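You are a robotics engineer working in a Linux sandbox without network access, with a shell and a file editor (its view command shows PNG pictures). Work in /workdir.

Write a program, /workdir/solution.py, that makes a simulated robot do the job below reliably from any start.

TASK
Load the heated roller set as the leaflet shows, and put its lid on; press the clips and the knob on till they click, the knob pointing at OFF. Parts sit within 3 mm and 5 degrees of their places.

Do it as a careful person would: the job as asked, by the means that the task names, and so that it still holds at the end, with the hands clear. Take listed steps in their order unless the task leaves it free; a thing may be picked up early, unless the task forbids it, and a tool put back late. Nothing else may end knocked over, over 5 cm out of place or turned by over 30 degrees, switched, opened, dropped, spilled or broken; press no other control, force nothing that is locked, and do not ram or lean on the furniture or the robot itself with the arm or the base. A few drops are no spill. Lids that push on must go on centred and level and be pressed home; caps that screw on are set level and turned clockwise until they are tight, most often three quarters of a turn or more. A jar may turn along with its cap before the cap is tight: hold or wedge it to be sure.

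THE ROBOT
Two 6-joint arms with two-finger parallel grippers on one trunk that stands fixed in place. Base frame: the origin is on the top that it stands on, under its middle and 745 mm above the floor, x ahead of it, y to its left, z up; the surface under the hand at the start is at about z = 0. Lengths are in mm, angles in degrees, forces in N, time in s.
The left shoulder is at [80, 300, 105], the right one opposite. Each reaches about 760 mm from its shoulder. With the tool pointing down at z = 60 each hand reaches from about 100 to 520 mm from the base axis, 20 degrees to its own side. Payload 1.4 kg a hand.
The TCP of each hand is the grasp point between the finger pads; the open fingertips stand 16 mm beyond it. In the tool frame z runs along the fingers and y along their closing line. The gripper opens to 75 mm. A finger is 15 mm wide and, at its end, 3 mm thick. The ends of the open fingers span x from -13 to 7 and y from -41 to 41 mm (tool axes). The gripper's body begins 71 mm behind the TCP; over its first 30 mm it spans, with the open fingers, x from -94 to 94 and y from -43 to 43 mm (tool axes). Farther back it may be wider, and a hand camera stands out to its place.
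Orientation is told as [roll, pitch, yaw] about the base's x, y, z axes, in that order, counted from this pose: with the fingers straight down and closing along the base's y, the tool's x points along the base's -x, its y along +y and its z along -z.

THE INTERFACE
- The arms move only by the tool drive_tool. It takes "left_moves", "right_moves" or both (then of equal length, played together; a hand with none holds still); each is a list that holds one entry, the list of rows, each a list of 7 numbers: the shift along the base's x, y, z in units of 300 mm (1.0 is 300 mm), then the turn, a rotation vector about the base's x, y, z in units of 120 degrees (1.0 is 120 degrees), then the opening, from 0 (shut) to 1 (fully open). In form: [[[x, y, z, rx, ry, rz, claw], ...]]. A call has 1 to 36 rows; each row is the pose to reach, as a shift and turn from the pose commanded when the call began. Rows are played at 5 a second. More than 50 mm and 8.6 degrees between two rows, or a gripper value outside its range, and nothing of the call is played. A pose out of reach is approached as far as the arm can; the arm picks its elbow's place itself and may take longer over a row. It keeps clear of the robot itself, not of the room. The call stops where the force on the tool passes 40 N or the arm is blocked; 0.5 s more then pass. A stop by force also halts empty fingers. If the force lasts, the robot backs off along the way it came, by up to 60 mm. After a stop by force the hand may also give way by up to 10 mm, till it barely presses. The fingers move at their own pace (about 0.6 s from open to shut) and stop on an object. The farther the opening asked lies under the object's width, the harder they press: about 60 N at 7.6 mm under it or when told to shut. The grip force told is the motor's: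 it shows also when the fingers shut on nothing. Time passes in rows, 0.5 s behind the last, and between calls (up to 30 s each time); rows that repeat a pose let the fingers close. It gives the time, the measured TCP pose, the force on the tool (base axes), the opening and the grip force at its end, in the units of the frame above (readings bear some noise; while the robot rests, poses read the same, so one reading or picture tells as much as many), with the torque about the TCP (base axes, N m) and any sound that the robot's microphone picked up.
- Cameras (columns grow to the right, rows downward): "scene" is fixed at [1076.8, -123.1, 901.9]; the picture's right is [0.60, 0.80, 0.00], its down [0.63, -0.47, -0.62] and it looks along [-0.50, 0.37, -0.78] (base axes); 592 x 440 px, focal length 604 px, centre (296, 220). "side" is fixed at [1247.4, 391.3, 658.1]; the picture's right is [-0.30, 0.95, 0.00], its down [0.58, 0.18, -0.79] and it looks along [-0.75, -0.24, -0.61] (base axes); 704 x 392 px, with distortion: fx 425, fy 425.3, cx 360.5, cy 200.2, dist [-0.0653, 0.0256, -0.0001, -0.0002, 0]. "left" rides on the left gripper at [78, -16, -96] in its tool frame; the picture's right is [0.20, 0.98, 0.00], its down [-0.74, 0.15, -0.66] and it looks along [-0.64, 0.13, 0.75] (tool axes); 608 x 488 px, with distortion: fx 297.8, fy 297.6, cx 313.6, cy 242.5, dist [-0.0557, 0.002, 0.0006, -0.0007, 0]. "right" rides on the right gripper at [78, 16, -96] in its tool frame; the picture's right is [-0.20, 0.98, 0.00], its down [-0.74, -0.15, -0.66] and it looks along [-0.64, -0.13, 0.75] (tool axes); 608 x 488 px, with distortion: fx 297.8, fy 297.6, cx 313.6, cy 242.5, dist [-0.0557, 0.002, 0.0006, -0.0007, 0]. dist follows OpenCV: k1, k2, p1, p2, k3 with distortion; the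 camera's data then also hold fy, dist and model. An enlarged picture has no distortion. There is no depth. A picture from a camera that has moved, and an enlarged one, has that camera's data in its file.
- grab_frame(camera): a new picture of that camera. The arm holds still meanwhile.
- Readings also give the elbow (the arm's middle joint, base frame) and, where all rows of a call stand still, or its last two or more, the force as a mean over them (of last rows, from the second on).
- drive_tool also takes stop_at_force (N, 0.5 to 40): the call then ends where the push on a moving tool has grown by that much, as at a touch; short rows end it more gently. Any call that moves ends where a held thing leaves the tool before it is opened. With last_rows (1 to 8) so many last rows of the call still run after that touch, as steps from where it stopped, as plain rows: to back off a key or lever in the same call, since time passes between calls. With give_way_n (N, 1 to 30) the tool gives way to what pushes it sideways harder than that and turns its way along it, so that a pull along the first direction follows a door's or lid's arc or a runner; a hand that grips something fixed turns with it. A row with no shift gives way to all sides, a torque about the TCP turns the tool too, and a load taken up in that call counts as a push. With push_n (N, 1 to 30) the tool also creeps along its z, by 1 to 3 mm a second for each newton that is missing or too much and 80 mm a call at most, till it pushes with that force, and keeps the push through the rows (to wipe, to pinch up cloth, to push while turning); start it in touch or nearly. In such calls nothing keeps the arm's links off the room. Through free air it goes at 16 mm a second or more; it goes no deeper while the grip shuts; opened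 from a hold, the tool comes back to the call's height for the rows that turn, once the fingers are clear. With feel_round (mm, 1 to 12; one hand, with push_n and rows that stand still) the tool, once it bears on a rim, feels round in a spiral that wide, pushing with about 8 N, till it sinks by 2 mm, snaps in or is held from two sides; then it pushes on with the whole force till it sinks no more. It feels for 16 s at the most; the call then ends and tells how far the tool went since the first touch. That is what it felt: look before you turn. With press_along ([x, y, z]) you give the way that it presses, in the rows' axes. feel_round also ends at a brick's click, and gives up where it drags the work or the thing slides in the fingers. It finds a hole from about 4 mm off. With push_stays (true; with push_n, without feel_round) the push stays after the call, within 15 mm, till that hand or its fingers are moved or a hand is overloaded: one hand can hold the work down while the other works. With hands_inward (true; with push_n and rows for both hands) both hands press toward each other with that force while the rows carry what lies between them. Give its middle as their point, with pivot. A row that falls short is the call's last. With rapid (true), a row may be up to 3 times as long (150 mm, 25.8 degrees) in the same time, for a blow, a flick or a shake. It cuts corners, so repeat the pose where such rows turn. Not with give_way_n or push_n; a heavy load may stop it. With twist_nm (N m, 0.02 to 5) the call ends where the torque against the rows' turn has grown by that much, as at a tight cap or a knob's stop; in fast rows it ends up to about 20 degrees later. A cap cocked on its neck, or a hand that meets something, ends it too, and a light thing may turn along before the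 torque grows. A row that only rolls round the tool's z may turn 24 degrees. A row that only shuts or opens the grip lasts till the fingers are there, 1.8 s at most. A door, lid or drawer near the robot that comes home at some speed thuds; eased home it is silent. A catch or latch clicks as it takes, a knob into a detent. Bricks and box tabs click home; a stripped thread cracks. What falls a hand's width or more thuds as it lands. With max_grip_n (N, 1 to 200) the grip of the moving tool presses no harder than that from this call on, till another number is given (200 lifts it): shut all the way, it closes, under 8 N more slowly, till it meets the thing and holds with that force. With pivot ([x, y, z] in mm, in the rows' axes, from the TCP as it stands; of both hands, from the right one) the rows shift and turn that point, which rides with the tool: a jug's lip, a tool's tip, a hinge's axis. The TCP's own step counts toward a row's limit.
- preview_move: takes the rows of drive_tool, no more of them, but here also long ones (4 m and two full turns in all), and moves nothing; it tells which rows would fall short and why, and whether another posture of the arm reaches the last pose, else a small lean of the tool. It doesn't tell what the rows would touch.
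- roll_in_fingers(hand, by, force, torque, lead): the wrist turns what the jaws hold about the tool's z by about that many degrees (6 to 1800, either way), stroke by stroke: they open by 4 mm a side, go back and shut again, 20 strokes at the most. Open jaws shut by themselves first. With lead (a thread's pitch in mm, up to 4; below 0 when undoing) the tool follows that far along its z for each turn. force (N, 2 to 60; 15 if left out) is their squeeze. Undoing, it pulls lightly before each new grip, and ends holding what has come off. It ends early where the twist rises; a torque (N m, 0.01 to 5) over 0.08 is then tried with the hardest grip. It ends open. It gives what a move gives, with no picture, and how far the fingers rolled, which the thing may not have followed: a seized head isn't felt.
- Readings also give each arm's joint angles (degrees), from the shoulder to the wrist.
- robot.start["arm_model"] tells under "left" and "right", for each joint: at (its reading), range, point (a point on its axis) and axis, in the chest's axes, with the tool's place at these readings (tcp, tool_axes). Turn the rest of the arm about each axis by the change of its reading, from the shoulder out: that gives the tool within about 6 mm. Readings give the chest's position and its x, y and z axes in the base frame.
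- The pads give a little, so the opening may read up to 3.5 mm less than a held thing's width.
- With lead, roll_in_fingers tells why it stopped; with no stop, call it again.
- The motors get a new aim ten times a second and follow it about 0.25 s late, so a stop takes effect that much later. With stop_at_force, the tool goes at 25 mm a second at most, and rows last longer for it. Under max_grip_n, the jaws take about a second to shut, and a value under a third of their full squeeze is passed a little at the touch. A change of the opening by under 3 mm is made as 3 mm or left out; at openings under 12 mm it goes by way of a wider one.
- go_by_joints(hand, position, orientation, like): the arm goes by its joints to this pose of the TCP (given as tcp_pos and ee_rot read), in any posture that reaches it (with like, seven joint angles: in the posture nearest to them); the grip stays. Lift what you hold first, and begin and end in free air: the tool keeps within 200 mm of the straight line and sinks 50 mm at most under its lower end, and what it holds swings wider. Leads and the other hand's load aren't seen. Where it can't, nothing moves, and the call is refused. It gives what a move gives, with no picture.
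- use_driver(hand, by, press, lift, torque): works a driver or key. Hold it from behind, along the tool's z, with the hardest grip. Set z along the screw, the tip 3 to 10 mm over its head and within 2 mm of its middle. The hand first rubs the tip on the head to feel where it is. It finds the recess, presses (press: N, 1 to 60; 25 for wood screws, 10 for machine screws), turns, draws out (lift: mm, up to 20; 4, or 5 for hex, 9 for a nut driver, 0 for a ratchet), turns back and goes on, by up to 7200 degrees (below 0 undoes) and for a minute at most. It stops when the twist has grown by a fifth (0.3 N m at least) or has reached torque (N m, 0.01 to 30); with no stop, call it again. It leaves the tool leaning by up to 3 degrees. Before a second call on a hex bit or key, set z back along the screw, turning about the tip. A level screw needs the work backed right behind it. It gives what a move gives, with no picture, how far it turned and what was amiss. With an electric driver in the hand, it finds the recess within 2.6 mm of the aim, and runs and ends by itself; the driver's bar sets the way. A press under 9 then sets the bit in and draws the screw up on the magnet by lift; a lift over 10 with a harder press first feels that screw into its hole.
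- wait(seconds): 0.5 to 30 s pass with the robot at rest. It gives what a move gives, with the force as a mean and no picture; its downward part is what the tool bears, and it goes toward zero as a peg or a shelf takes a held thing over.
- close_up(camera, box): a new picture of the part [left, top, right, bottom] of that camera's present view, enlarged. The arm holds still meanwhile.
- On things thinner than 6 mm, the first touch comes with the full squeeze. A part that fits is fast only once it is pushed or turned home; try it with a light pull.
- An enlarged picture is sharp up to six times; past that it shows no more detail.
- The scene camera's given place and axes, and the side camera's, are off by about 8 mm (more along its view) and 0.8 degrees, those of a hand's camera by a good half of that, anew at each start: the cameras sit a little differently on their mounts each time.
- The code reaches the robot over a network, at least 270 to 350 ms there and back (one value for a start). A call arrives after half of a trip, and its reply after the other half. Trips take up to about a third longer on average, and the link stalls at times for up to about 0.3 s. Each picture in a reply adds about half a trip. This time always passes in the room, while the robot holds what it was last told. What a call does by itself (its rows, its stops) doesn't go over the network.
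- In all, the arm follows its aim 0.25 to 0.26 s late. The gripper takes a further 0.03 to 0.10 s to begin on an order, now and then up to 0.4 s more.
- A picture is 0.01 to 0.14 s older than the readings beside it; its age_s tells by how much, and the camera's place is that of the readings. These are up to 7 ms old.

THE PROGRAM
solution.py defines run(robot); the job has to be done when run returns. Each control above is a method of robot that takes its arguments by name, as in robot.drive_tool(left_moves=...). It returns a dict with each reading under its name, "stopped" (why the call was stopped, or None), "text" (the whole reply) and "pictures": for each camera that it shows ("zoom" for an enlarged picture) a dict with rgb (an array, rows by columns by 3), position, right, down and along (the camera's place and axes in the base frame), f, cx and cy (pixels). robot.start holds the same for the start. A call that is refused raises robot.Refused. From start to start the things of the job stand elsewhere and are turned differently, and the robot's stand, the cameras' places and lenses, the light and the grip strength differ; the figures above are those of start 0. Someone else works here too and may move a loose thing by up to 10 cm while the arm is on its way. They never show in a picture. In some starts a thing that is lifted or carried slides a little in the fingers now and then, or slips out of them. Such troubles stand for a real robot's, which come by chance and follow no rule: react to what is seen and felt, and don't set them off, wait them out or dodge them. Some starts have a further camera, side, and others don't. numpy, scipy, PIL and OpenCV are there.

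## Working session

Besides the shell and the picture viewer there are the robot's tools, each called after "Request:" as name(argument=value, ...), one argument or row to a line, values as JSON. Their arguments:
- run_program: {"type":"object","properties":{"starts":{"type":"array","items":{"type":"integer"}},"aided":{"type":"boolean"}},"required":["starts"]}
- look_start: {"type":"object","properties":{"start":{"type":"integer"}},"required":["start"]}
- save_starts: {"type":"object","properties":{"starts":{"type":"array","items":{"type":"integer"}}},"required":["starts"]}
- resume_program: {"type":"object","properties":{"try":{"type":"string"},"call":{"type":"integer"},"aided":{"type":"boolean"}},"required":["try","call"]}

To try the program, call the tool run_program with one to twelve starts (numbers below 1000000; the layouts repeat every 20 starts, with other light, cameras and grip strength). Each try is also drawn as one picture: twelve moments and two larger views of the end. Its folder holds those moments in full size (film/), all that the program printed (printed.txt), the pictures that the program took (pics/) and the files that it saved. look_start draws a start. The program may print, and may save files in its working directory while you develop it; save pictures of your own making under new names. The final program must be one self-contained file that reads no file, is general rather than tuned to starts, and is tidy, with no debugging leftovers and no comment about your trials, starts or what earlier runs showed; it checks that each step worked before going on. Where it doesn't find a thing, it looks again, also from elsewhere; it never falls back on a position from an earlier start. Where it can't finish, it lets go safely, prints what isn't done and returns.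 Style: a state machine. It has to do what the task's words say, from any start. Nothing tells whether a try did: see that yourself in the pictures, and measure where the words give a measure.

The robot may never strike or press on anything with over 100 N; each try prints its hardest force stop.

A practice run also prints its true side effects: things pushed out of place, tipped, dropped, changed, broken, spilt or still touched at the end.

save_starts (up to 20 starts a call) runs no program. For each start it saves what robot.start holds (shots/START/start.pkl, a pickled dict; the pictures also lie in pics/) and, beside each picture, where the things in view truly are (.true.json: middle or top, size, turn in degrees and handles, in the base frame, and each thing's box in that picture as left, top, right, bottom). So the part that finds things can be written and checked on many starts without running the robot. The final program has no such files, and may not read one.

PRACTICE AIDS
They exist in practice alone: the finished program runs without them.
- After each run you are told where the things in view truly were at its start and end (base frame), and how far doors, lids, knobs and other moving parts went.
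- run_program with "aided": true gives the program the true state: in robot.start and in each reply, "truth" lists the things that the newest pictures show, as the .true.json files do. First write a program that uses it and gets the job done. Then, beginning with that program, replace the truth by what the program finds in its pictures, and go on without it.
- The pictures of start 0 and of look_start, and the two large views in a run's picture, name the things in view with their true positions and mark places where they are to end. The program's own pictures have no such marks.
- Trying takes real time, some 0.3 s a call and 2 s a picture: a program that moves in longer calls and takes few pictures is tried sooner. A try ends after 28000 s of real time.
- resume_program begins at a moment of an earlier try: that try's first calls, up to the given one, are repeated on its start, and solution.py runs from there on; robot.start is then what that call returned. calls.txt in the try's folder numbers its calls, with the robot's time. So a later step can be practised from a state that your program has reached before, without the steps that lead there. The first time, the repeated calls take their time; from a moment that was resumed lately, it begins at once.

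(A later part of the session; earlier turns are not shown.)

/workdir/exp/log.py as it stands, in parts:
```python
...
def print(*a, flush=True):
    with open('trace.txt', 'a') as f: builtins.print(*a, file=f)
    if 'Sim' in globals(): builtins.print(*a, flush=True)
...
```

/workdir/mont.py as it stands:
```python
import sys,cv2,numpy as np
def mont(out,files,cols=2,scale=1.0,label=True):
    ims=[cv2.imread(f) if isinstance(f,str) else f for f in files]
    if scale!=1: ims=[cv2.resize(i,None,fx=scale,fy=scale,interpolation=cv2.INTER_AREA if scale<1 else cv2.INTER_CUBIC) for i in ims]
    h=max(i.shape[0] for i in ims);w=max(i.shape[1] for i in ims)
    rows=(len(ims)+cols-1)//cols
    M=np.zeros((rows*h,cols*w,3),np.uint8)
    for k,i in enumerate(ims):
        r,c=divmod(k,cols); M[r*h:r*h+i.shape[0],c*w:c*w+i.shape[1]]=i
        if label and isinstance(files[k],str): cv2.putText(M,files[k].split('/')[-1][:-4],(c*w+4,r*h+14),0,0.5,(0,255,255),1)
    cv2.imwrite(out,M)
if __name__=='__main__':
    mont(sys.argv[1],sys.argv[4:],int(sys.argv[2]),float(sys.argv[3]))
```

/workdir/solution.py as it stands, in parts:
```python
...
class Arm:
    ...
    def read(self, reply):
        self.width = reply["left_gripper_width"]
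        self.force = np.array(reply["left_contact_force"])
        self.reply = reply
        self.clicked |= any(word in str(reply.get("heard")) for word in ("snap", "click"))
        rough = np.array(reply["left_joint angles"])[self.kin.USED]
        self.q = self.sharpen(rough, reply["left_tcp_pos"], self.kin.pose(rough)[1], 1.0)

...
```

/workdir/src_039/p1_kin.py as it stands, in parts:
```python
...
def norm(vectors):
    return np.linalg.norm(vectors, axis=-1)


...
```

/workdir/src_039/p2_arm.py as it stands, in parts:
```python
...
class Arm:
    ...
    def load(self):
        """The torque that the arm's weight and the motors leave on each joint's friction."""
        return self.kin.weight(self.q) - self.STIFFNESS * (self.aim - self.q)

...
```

View /tmp/knobs.png

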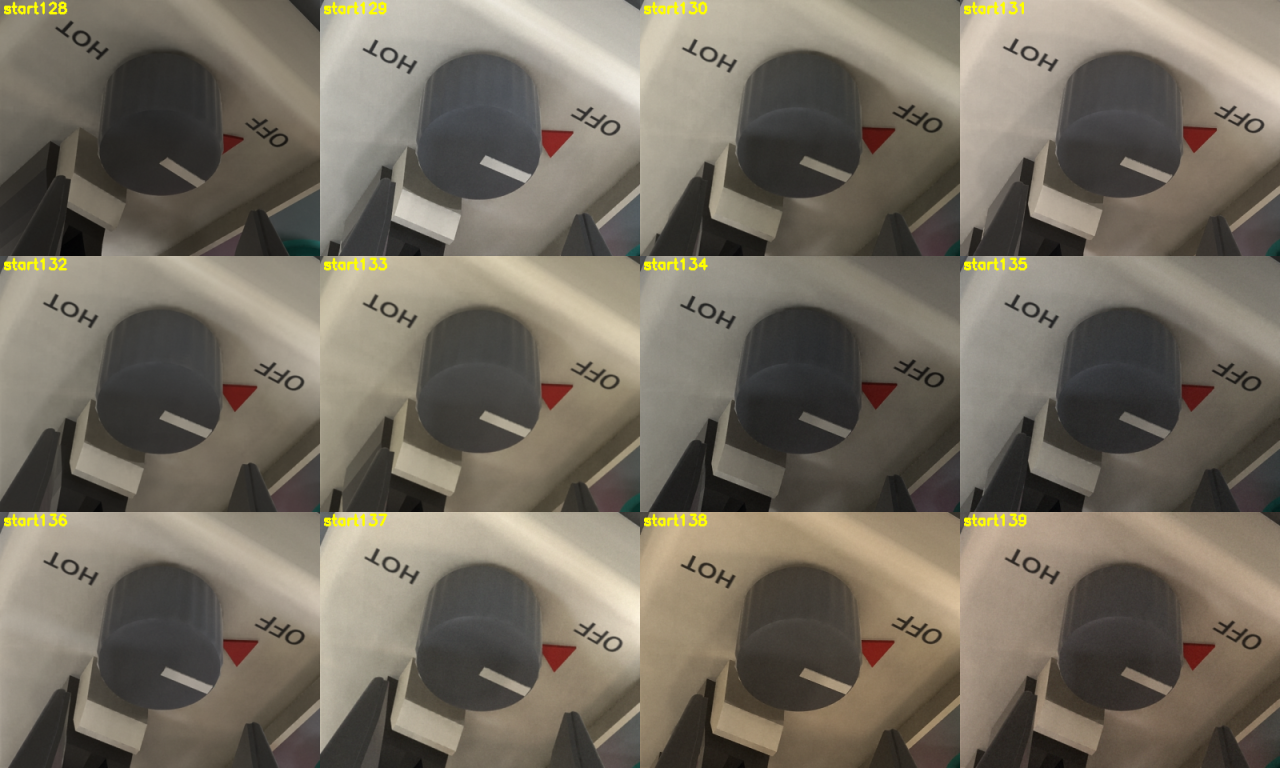

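View /tmp/lids.png

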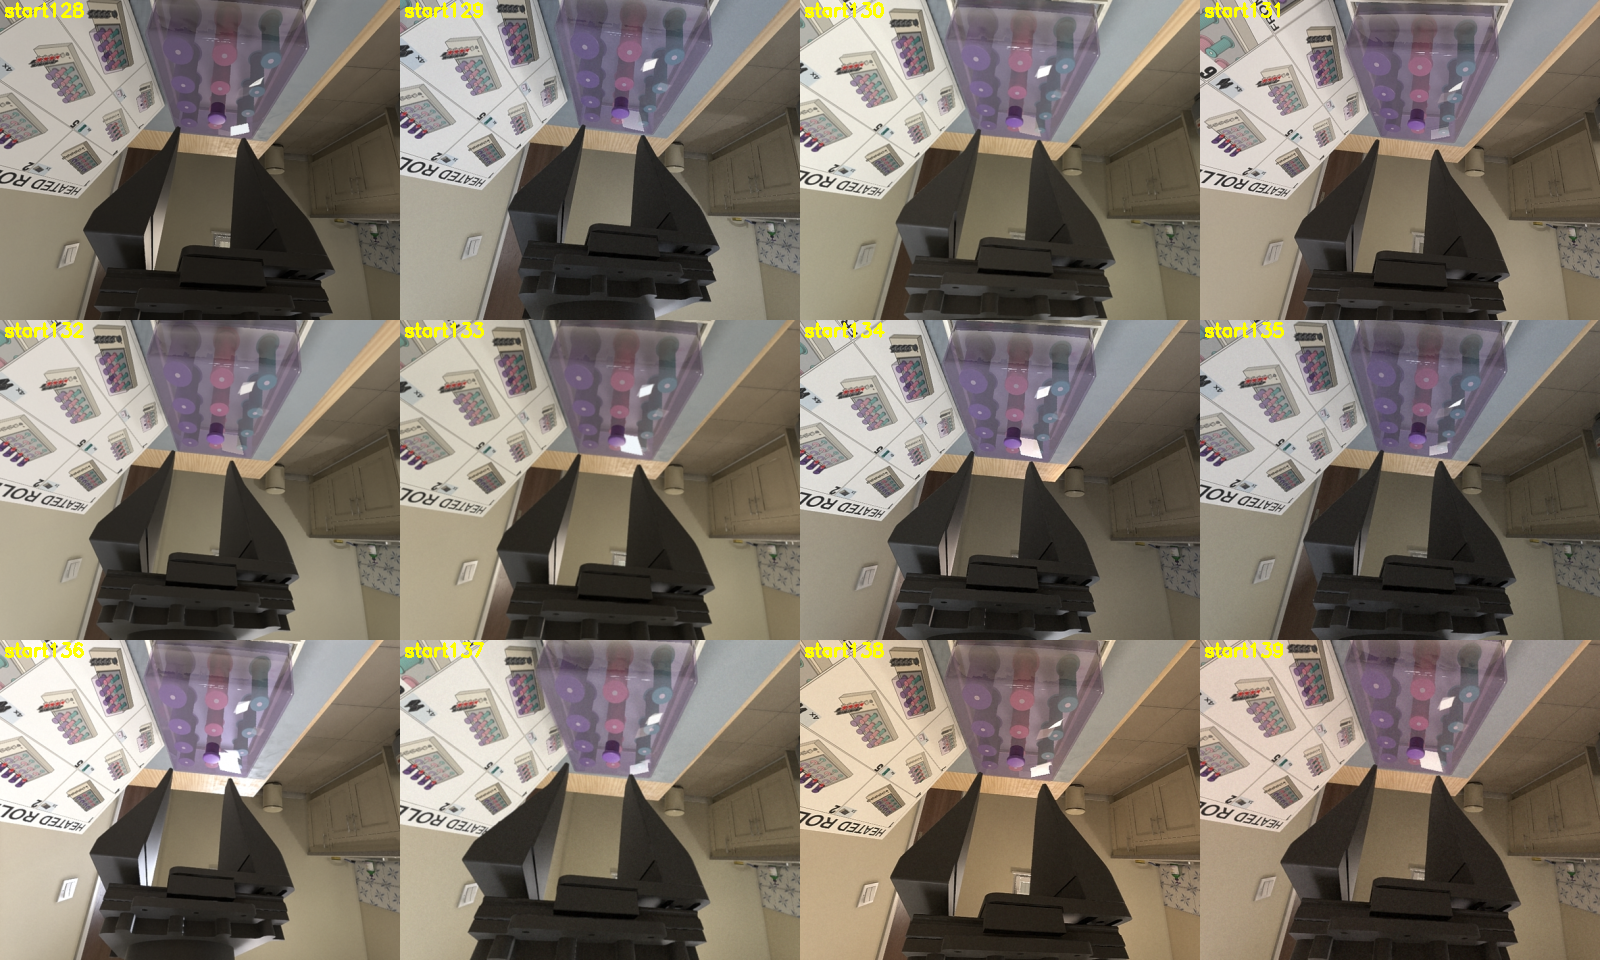

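```bash
cd /workdir && cat knobang.py; grep -n "class Knob" -A48 src/p4_things.py; ls runs/039_start128 runs/039_start128/film
```

```text
# angle between the knob's line and the way from the knob's axis to the red mark, from the program's last close picture
import sys,glob,json,re,cv2,numpy as np
for d in sorted(glob.glob('runs/%s_*'%sys.argv[1]),key=lambda d:int(d.split('start')[1])):
    js=sorted(glob.glob(d+'/pics/*_zoom.json'),key=lambda f:int(re.findall(r'(\d+)_zoom',f)[0]))
    cs=[json.load(open(j)) for j in js]; f=np.array([c['f'] for c in cs]); k=np.flatnonzero(f>1.3*f.min())[-1]; c=cs[k]
    im=cv2.GaussianBlur(cv2.imread(js[k][:-4]+'png'),(0,0),1.2).astype(float); B,G,R=im.transpose(2,0,1)
    def on(mask,z):
        v,u=np.nonzero(mask); r=np.outer((u+.5-c['cx'])/c['f'],c['right'])+np.outer((v+.5-c['cy'])/c['f'],c['down'])+c['along']
        return (c['position']+r*((z-c['position'][2])/r[:,2])[:,None])[:,:2]
    def biggest(m):
        n,l,s,_=cv2.connectedComponentsWithStats(m.astype(np.uint8)); return l==1+s[1:,4].argmax()
    red=biggest((R>2.2*G)&(R>40)); g=im.mean(2); h,w=g.shape
    dark=biggest(cv2.morphologyEx(((B>0.9*R*np.median(B)/np.median(R)*1.12)&(g<0.8*np.median(g))).astype(np.uint8),cv2.MORPH_OPEN,np.ones((15,15))))
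    hull=cv2.fillConvexPoly(np.zeros((h,w),np.uint8),cv2.convexHull(cv2.findNonZero(dark.astype(np.uint8))),1)
    line=biggest((cv2.erode(hull,np.ones((9,9)))>0)&(g>1.45*np.median(g[dark])))
    P=on(line,69.6); T=on(red,51.2); ax=np.linalg.svd(P-P.mean(0))[2][0]
    tri=cv2.minEnclosingTriangle(np.float32(T[:,None]-T.mean(0)))[1][:,0]; ax*=np.sign(ax@(T.mean(0)-P.mean(0)))
    tip=tri[(tri@ax).argmin()]; base=np.delete(tri,(tri@ax).argmin(),0); b=base[0]-base[1]; n=np.array([b[1],-b[0]]); n*=np.sign(n@ax)
    a=lambda v:np.degrees(np.arctan2(v[1],v[0])); centre=P.mean(0)-6.5*ax
    print(d[9:],'line-to-mark %.1f  line-to-normal of its base %.1f'%(a(ax)-a(T.mean(0)-centre),a(ax)-a(n)))
392:class Knob(Part):
393-    """Its pointer lies along x."""
394-
395-    name, width = "knob", 26.5
396-    HEIGHT, RADIUS, TWIST, CLICKS, TURN_STEP = 17.1, 13.6, 4, True, 360
397-    GRASP, LEANS, SPINS = np.array([-2, 0, 20]), (12, 16), range(0, 360, 10)
398-    HOVER, ENTRY, ENGAGED, DEPTHS, RELEASE = 21, 11.5, 8.5, (1, 1), 8
399-    PRESS = GRASP
400-
401-    def __init__(self):
402-        super().__init__([cylinder(0, 0, self.RADIUS, (0, self.HEIGHT))])
403-
404-    def edges(self, eye):
405-        top = self.HEIGHT * Z
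406-        return np.vstack(
407-            [rim(top, self.RADIUS - 0.6, 28, DARK, eye, 1),
408-             rim(0 * Z, self.RADIUS - 0.35, 28, DARK, eye, -1),
409-             flanks(Z, self.RADIUS, self.HEIGHT - 2, 4, DARK, eye),
410-             segment(top + [1.3, -1, 0], top + [1.3, 1, 0], -X, 2, BRIGHT)]
411-            + [segment(top + [2, 1.3 * side, 0], top + [12, 1.3 * side, 0], side * Y, 8, BRIGHT)
412-               for side in (-1, 1)])
413-
414-
415-class Lid(Part):
416-    """A clear box, long along x, with a handle of a stem and a head on its top."""
417-
418-    name, width, colour, weight = "lid", 26.5, TINT, 1.5
419-    SYMMETRY, TWIST, LEVER, CELL, TURN_STEP = 180, 1.5, 1.6, 8, 6
420-    GRASP, LEANS, SPINS = np.array([0, 0, 94]), range(36, 61, 4), range(0, 360, 5)
421-    HOVER, STOPS, ENTRY, DEPTHS, RELEASE = 76, (48, 17), 7.5, (-2, -2), 16
422-    TOP, NECK, HEAD, RANGE, RESTING = 72.0, 92.0, 96.0, 560, np.array([6, 6, 2, 0.7, 0.7, 4])
423-    PARKING = np.array([241, 124, MAT])
424-    BODY_SHAPE = rounded((97.4, 71.7), [(0, 9.4), (65.8, 9.4), (70.9, 8.2), (72.1, 4.5)])
425-    HEAD_SHAPE = rounded((0, 0), [(87.8, 11), (90.8, 13.6), (95.2, 13.6), (95.8, 11)])
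426-
427-    def __init__(self):
428-        super().__init__([box((-107, 107), (-81, 81), (0, self.TOP)),
429-                          cylinder(0, 0, 11, (self.TOP, 90)), cylinder(0, 0, 14, (90, self.HEAD))])
430-
431-    @cached_property
432-    def skin(self):
433-        """The box is open below."""
434-        points = super().skin
435-        return points[(abs(points) > [100, 75, 70]).any(1)]
436-
437-    def edges(self, eye):
438-        head = outline(self.HEAD_SHAPE, 2.5, TINT, eye)
439-        pieces = [outline(self.BODY_SHAPE, 8, TINT, eye), head[head[:, 8] > -0.5],
440-                  flanks((self.TOP + 3) * Z, 10.6, 11, 6, TINT, eye)]
runs/039_start128:
calls.txt
film
film.png
pics
printed.txt
solution.py

runs/039_start128/film:
00_0s.png
01_57s.png
02_100s.png
03_147s.png
04_213s.png
05_268s.png
06_379s.png
07_471s.png
08_648s.png
09_891s.png
10_987s.png
11_1105s.png
```

```bash
cd /workdir && cat > knobang2.py <<'E'
# knob line against the HOT->OFF lettering (long baseline on the deck); the mark's own direction in that frame is averaged over all pictures
import sys,glob,json,re,cv2,numpy as np
from mont import mont
rows,vis=[],[]
for d in sorted([d for r in sys.argv[1:] for d in glob.glob('runs/%s_*'%r)],key=lambda d:int(d.split('start')[1])):
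    if d.endswith('036_start124'): continue
    js=sorted(glob.glob(d+'/pics/*_zoom.json'),key=lambda f:int(re.findall(r'(\d+)_zoom',f)[0]))
    cs=[json.load(open(j)) for j in js]; f=np.array([c['f'] for c in cs]); k=np.flatnonzero(f>1.3*f.min())[-1]; c=cs[k]
    raw=cv2.imread(js[k][:-4]+'png'); im=cv2.GaussianBlur(raw,(0,0),1.2).astype(float); B,G,R=im.transpose(2,0,1)
    def on(mask,z):
        v,u=np.nonzero(mask); r=np.outer((u+.5-c['cx'])/c['f'],c['right'])+np.outer((v+.5-c['cy'])/c['f'],c['down'])+c['along']
        return (c['position']+r*((z-c['position'][2])/r[:,2])[:,None])[:,:2]
    def biggest(m):
        n,l,s,_=cv2.connectedComponentsWithStats(m.astype(np.uint8)); return l==1+s[1:,4].argmax()
    red=biggest((R>2.2*G)&(R>40)); g=im.mean(2); h,w=g.shape
    dark=biggest(cv2.morphologyEx(((B>0.9*R*np.median(B)/np.median(R)*1.12)&(g<0.8*np.median(g))).astype(np.uint8),cv2.MORPH_OPEN,np.ones((15,15))))
    hull=cv2.fillConvexPoly(np.zeros((h,w),np.uint8),cv2.convexHull(cv2.findNonZero(dark.astype(np.uint8))),1)
    line=biggest((cv2.erode(hull,np.ones((9,9)))>0)&(g>1.45*np.median(g[dark])))
    bg=cv2.morphologyEx(g,cv2.MORPH_CLOSE,np.ones((17,17))); ink=(g<0.68*bg)&(cv2.dilate((hull|red).astype(np.uint8),np.ones((15,15)))==0)
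    v,u=np.mgrid[:h,:w]; hot=ink&(u<0.36*w)&(v<0.36*h)&(u>0.08*w); off=ink&(u>0.72*w)&(v>0.3*h)&(v<0.62*h)
    P=on(line,69.6); T=on(red,51.2); H=on(hot,51.2).mean(0); O=on(off,51.2).mean(0)
    ax=np.linalg.svd(P-P.mean(0))[2][0]; ax*=np.sign(ax@(O-H)); a=lambda v:np.degrees(np.arctan2(v[1],v[0])); w180=lambda x:(x+180)%360-180
    rows.append((d[5:],w180(a(ax)-a(O-H)),w180(a(O-T.mean(0))-a(O-H)),np.linalg.norm(O-H),len(T)))
    raw[hot|off]=(0,255,0); raw[line]=(255,0,0); vis.append(cv2.resize(raw,(300,240)))
ref=np.median([r[2] for r in rows]); print('mark->OFF against HOT->OFF: median %.1f'%ref)
for r in rows: print('%s line %.1f  mark %.1f  base %.1f mm  red px %d  => %.1f'%(*r,r[1]-ref))
mont('/tmp/knobs2.png',vis,6,1.0)
E
python3 knobang2.py 036 039; grep -n "SPINDLE\|SLOTS" src/p4_things.py | head
```

```text
mark->OFF against HOT->OFF: median nan
036_start116 line nan  mark nan  base nan mm  red px 2241  => nan
036_start117 line -8.9  mark 50.7  base 51.4 mm  red px 1613  => nan
036_start118 line -9.6  mark 49.4  base 53.4 mm  red px 1916  => nan
036_start119 line -8.7  mark 49.7  base 52.1 mm  red px 1611  => nan
036_start120 line 38.6  mark 51.5  base 53.5 mm  red px 1806  => nan
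036_start121 line -9.8  mark 50.4  base 49.6 mm  red px 1787  => nan
036_start122 line -9.3  mark 50.9  base 49.4 mm  red px 1690  => nan
036_start123 line -7.5  mark 48.9  base 51.3 mm  red px 1582  => nan
036_start125 line -9.8  mark 50.4  base 49.8 mm  red px 1664  => nan
036_start126 line -9.7  mark 49.4  base 49.1 mm  red px 1785  => nan
036_start127 line -9.7  mark 51.0  base 51.4 mm  red px 1695  => nan
039_start128 line -10.1  mark 50.5  base 53.3 mm  red px 675  => nan
039_start129 line -8.9  mark 49.8  base 49.8 mm  red px 1649  => nan
039_start130 line -7.7  mark 48.4  base 50.1 mm  red px 1721  => nan
039_start131 line -7.4  mark 48.8  base 50.8 mm  red px 1730  => nan
039_start132 line -8.2  mark 49.4  base 49.1 mm  red px 1779  => nan
039_start133 line -8.8  mark 51.0  base 52.1 mm  red px 1586  => nan
039_start134 line -8.6  mark 48.3  base 48.6 mm  red px 1837  => nan
039_start135 line -8.8  mark 49.2  base 51.7 mm  red px 1685  => nan
039_start136 line -8.8  mark 47.9  base 47.3 mm  red px 1770  => nan
039_start137 line -9.6  mark 50.0  base 50.8 mm  red px 1730  => nan
039_start138 line -9.2  mark 50.7  base 52.7 mm  red px 1777  => nan
039_start139 line -9.0  mark 50.3  base 51.6 mm  red px 1727  => nan
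100:    SLOTS = np.array([[-118, y, 51.2] for y in (-72, -38, -4, 30)])
101:    SPINDLE, LID_SEAT = np.array([-118, 72, 52.5]), np.array([38, 0, 51.2])
105:            [box((-155, 155), (-95, 95), (MAT, 51)), cylinder(*self.SPINDLE[:2], 3, (51, 64)),
114:        edges = [rim(self.SPINDLE, 8, 16, DARK, eye, 1),
115:                 rim(self.SPINDLE - 1.3 * Z, 8, 16, DARK, eye, -1)]/workdir/knobang2.py:21: RuntimeWarning: Mean of empty slice.
  P=on(line,69.6); T=on(red,51.2); H=on(hot,51.2).mean(0); O=on(off,51.2).mean(0)
numpy/_core/_methods.py:136: RuntimeWarning: invalid value encountered in divide
  ret = um.true_divide(
```

View /tmp/knobs2.png

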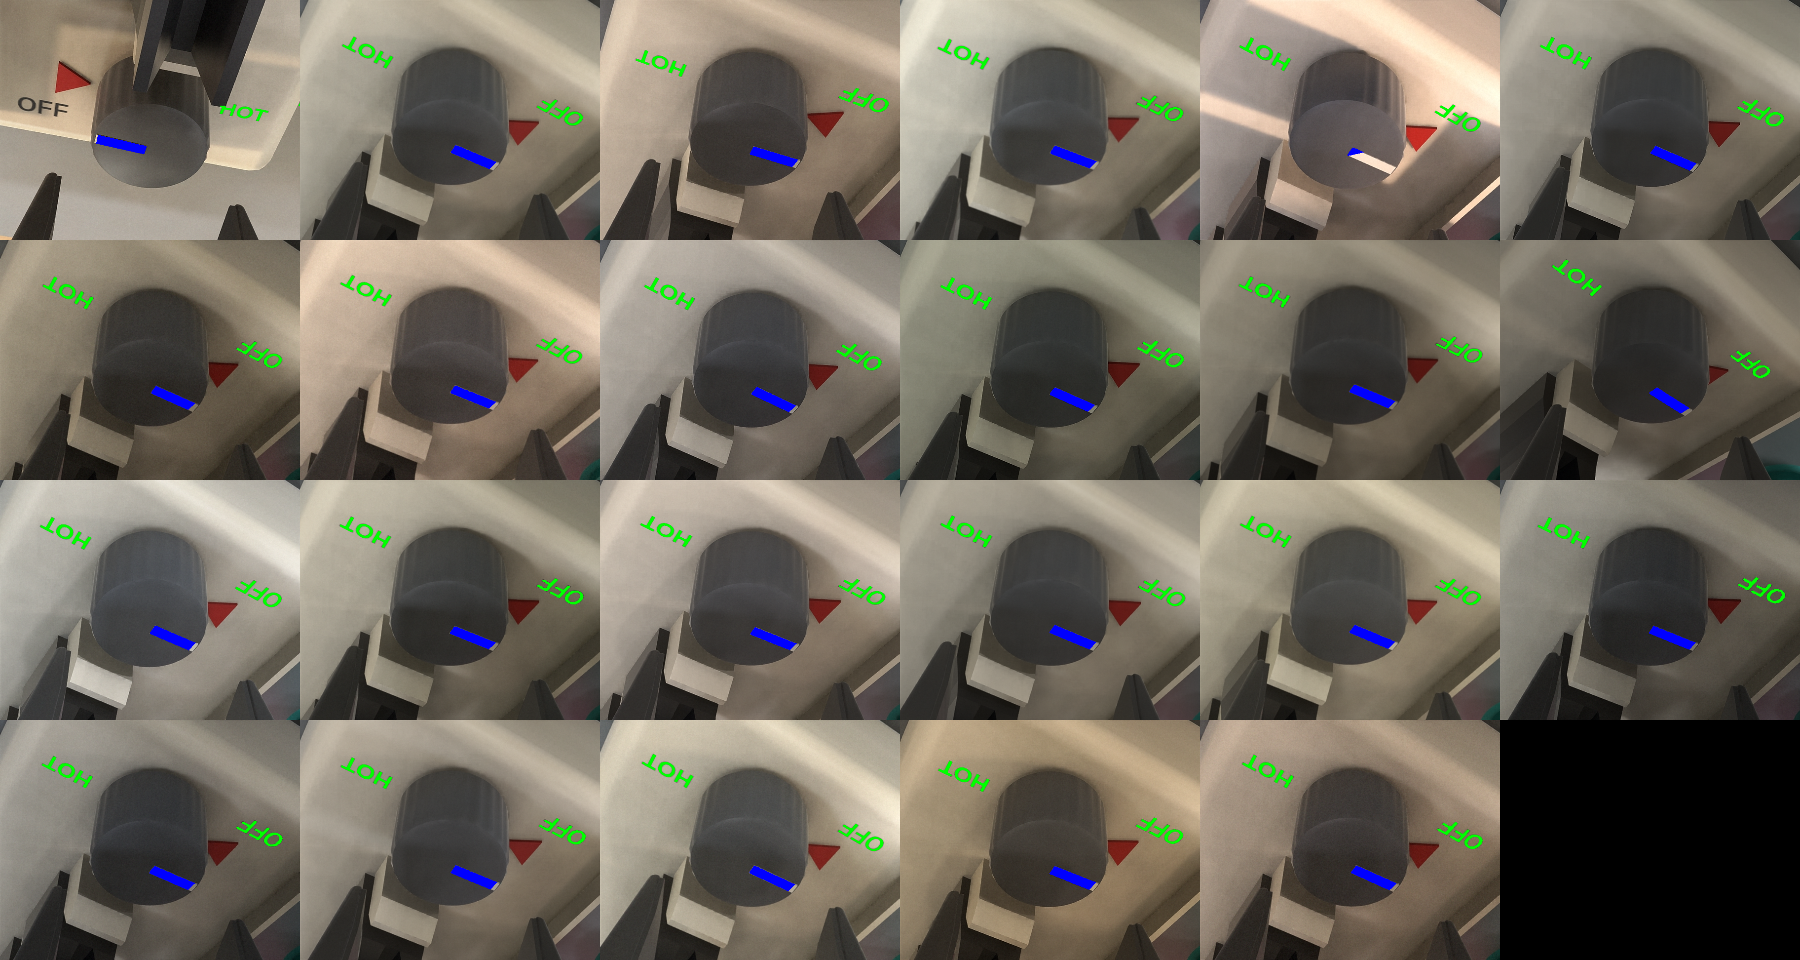

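```bash
cd /workdir && python3 - <<'E'
import glob,cv2
from mont import mont
ims=[]
for s in range(128,140):
    im=cv2.imread(sorted(glob.glob(f'runs/039_start{s}/film/11_*.png'))[0]); 
    if s==128: print(im.shape)
    cv2.putText(im,str(s),(4,22),0,0.8,(0,255,255),2); ims.append(im)
mont('/tmp/endframes.png',ims,4,0.8)
E
head -c 600 runs/039_start137/calls.txt; grep -n -i "stopped\|thud" runs/039_start137/calls.txt runs/039_start132/calls.txt | head
```

```text
(400, 640, 3)
1 2.1 s drive_tool
2 3.1 s go_by_joints
3 6.2 s drive_tool
4 6.7 s close_up
5 9.9 s drive_tool
6 10.3 s close_up
7 13.6 s drive_tool
8 13.9 s close_up
9 17.4 s drive_tool
10 17.8 s close_up
11 21.1 s drive_tool
12 21.4 s close_up
13 25.1 s drive_tool
14 25.4 s close_up
15 28.5 s drive_tool
16 28.9 s close_up
17 32.6 s drive_tool
18 32.9 s close_up
19 36.8 s drive_tool
20 37.1 s close_up
21 51.4 s drive_tool
22 51.7 s close_up
23 58.7 s drive_tool
24 59.0 s close_up
25 78.0 s drive_tool
26 78.3 s close_up
27 85.2 s drive_tool
28 85.5 s close_up
29 91.9 s drive_tool
30 92.2 s close_up
31 95.3 s 
```

View /tmp/endframes.png

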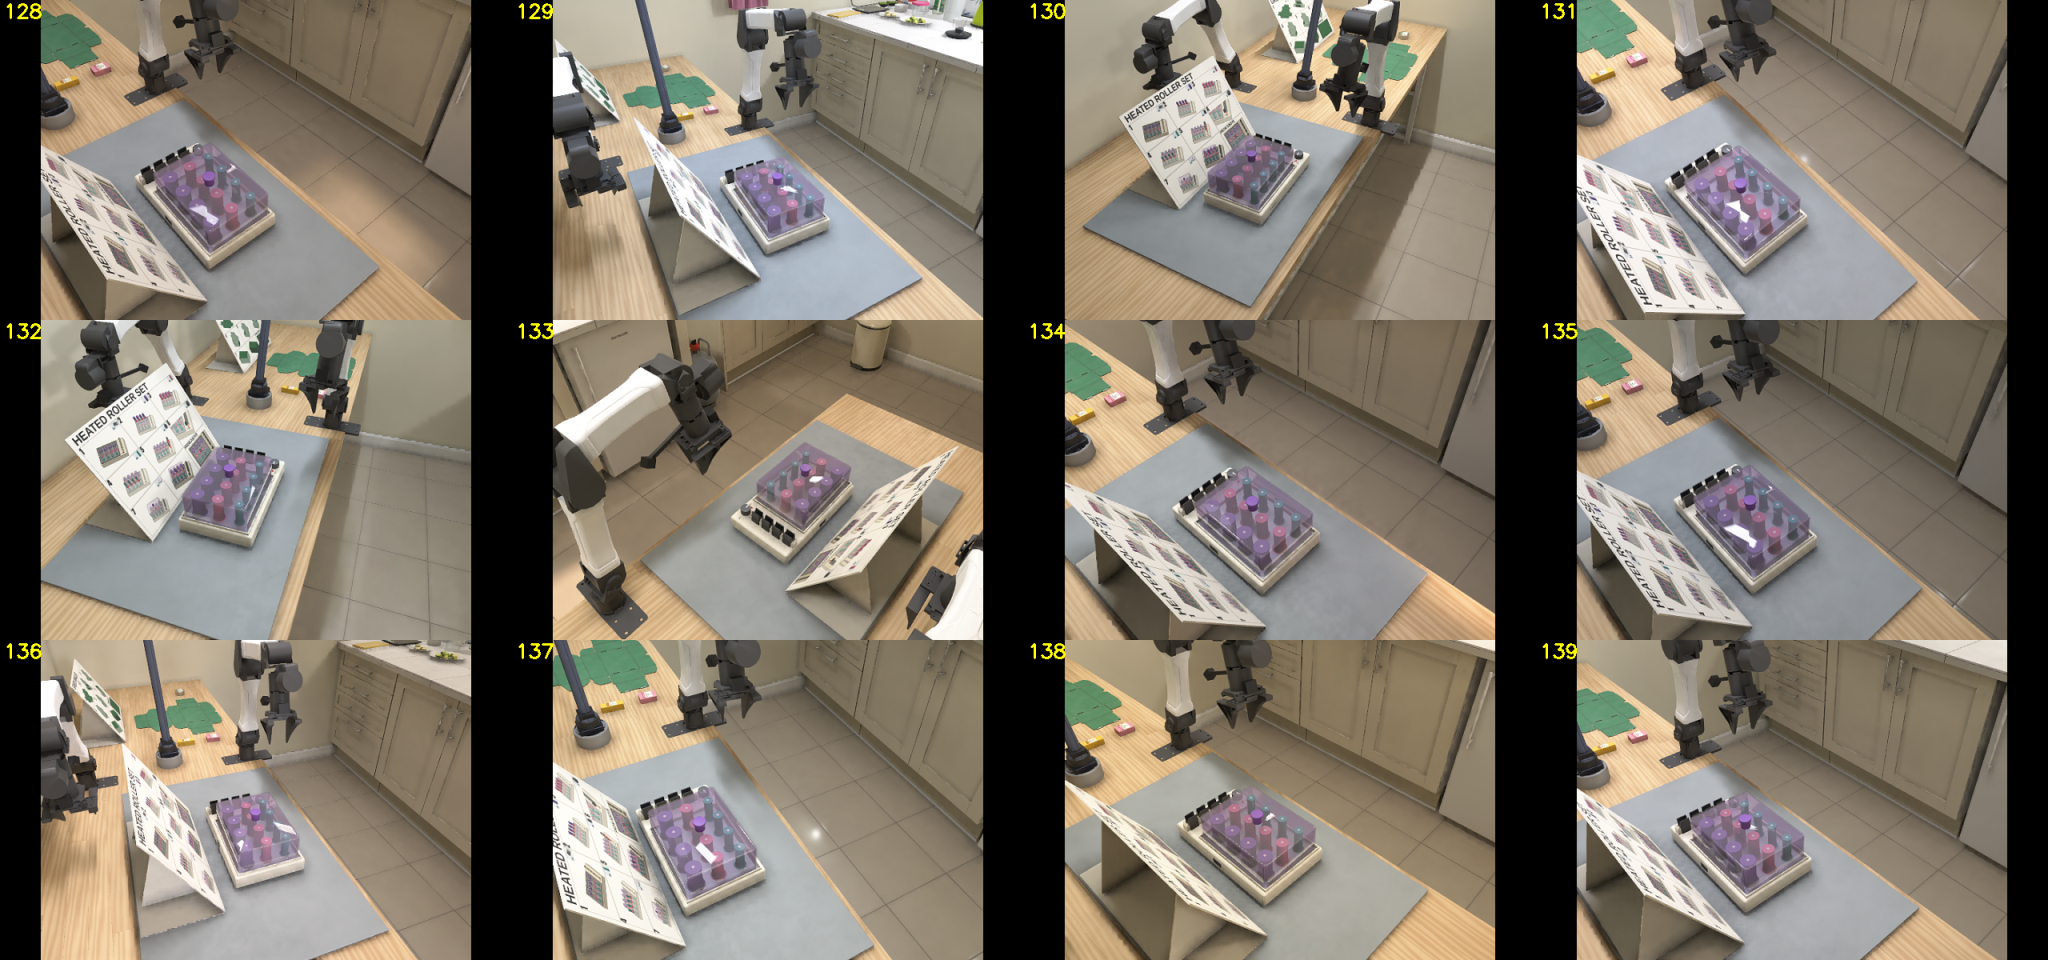

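View /workdir/runs/039_start137/film.png

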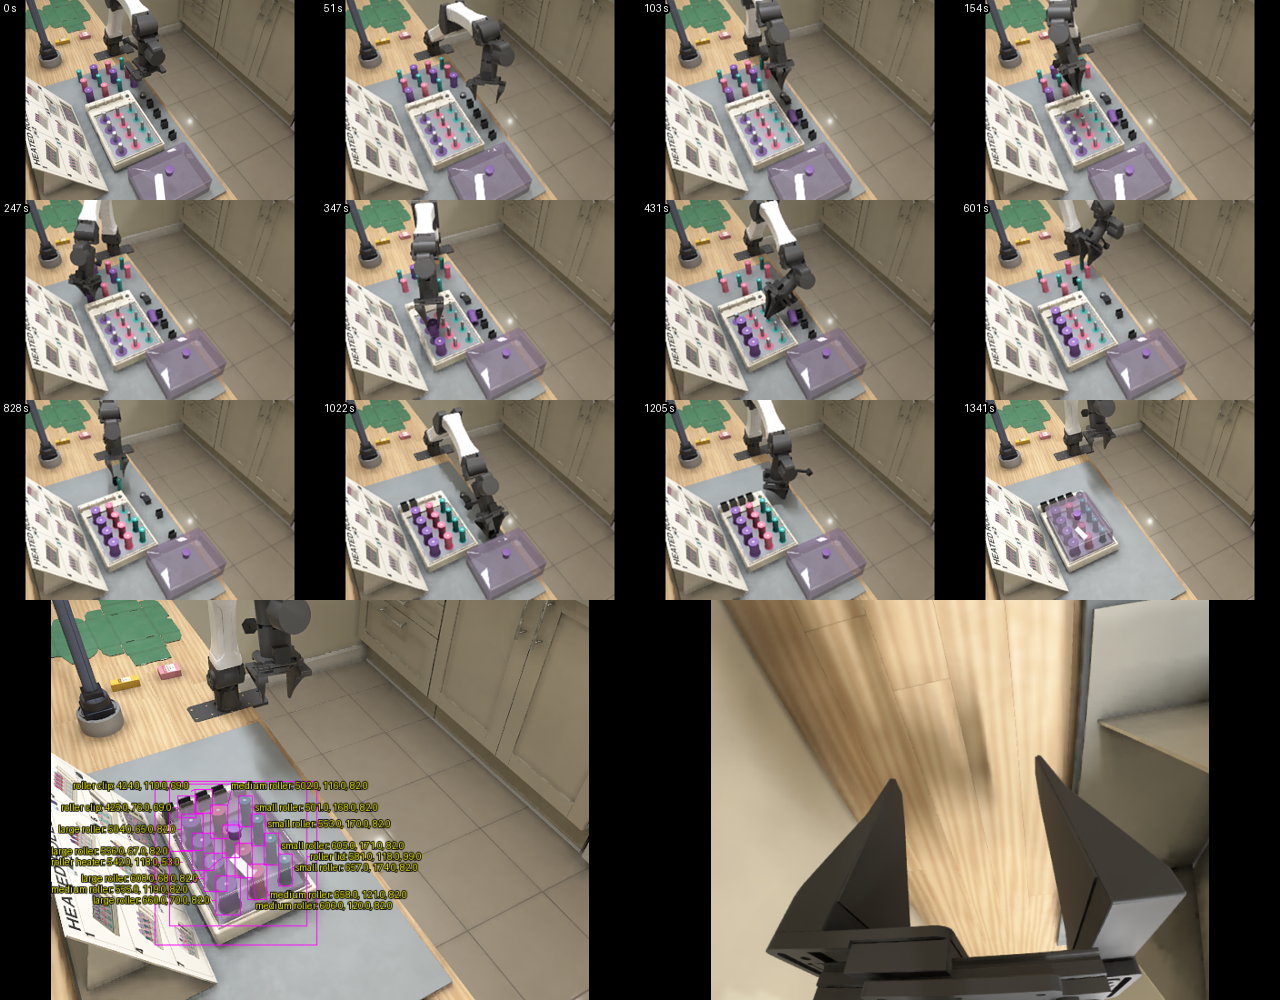

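```bash
cd /workdir && md5sum solution.py runs/039_start1{28,39}/solution.py && head -32 solution.py && echo ---- && grep -n "open(\|pickle\|truth\|\.json\|imwrite\|print(\|TODO\|debug" solution.py; grep -n -i "start [0-9]\|trial\|earlier run\|mock" solution.py; awk 'length>100' solution.py | wc -l; python3 - <<'E'
import ast,re
s=open('/workdir/solution.py').read(); t=ast.parse(s)
names=[n.name for n in ast.walk(t) if isinstance(n,(ast.FunctionDef,ast.ClassDef))]+[a.asname or a.name for n in ast.walk(t) if isinstance(n,(ast.Import,ast.ImportFrom)) for a in n.names]
print('unused:',[n for n in set(names) if not n.startswith('__') and len(re.findall(r'\b%s\b'%re.escape(n),s))<2])
E
```

```text
0ea0650df54fef581a5f11eb1d75f959  solution.py
0ea0650df54fef581a5f11eb1d75f959  runs/039_start128/solution.py
0ea0650df54fef581a5f11eb1d75f959  runs/039_start139/solution.py
"""Loads the heated roller set with the left arm: rollers, clips, knob, lid.

Lengths are in mm, angles in degrees and forces in N.
"""
from functools import cached_property, partial
from itertools import islice, product

import cv2
import numpy as np
from scipy.spatial.transform import Rotation

X, Y, Z = np.eye(3)
SHOULDER, WRIST = np.eye(6)[[1, 3]]


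def turn(axis, degrees):
    """Rotation matrices about the x, y or z axis (0, 1, 2)."""
    angle = np.radians(degrees)
    i, j = (axis + 1) % 3, (axis + 2) % 3
    m = np.zeros(np.shape(angle) + (3, 3))
    m[..., axis, axis] = 1
    m[..., i, i] = m[..., j, j] = np.cos(angle)
    m[..., j, i] = np.sin(angle)
    m[..., i, j] = -np.sin(angle)
    return m


def spin(vector):
    """Rotation matrix of a rotation vector."""
    return cv2.Rodrigues(np.radians(np.asarray(vector, float)))[0]


----
1544:            print("Not done:", ", ".join(job.name for job in self.jobs))
1550:            print(f"{state.__name__}: {trouble}")
0
unused: []
```

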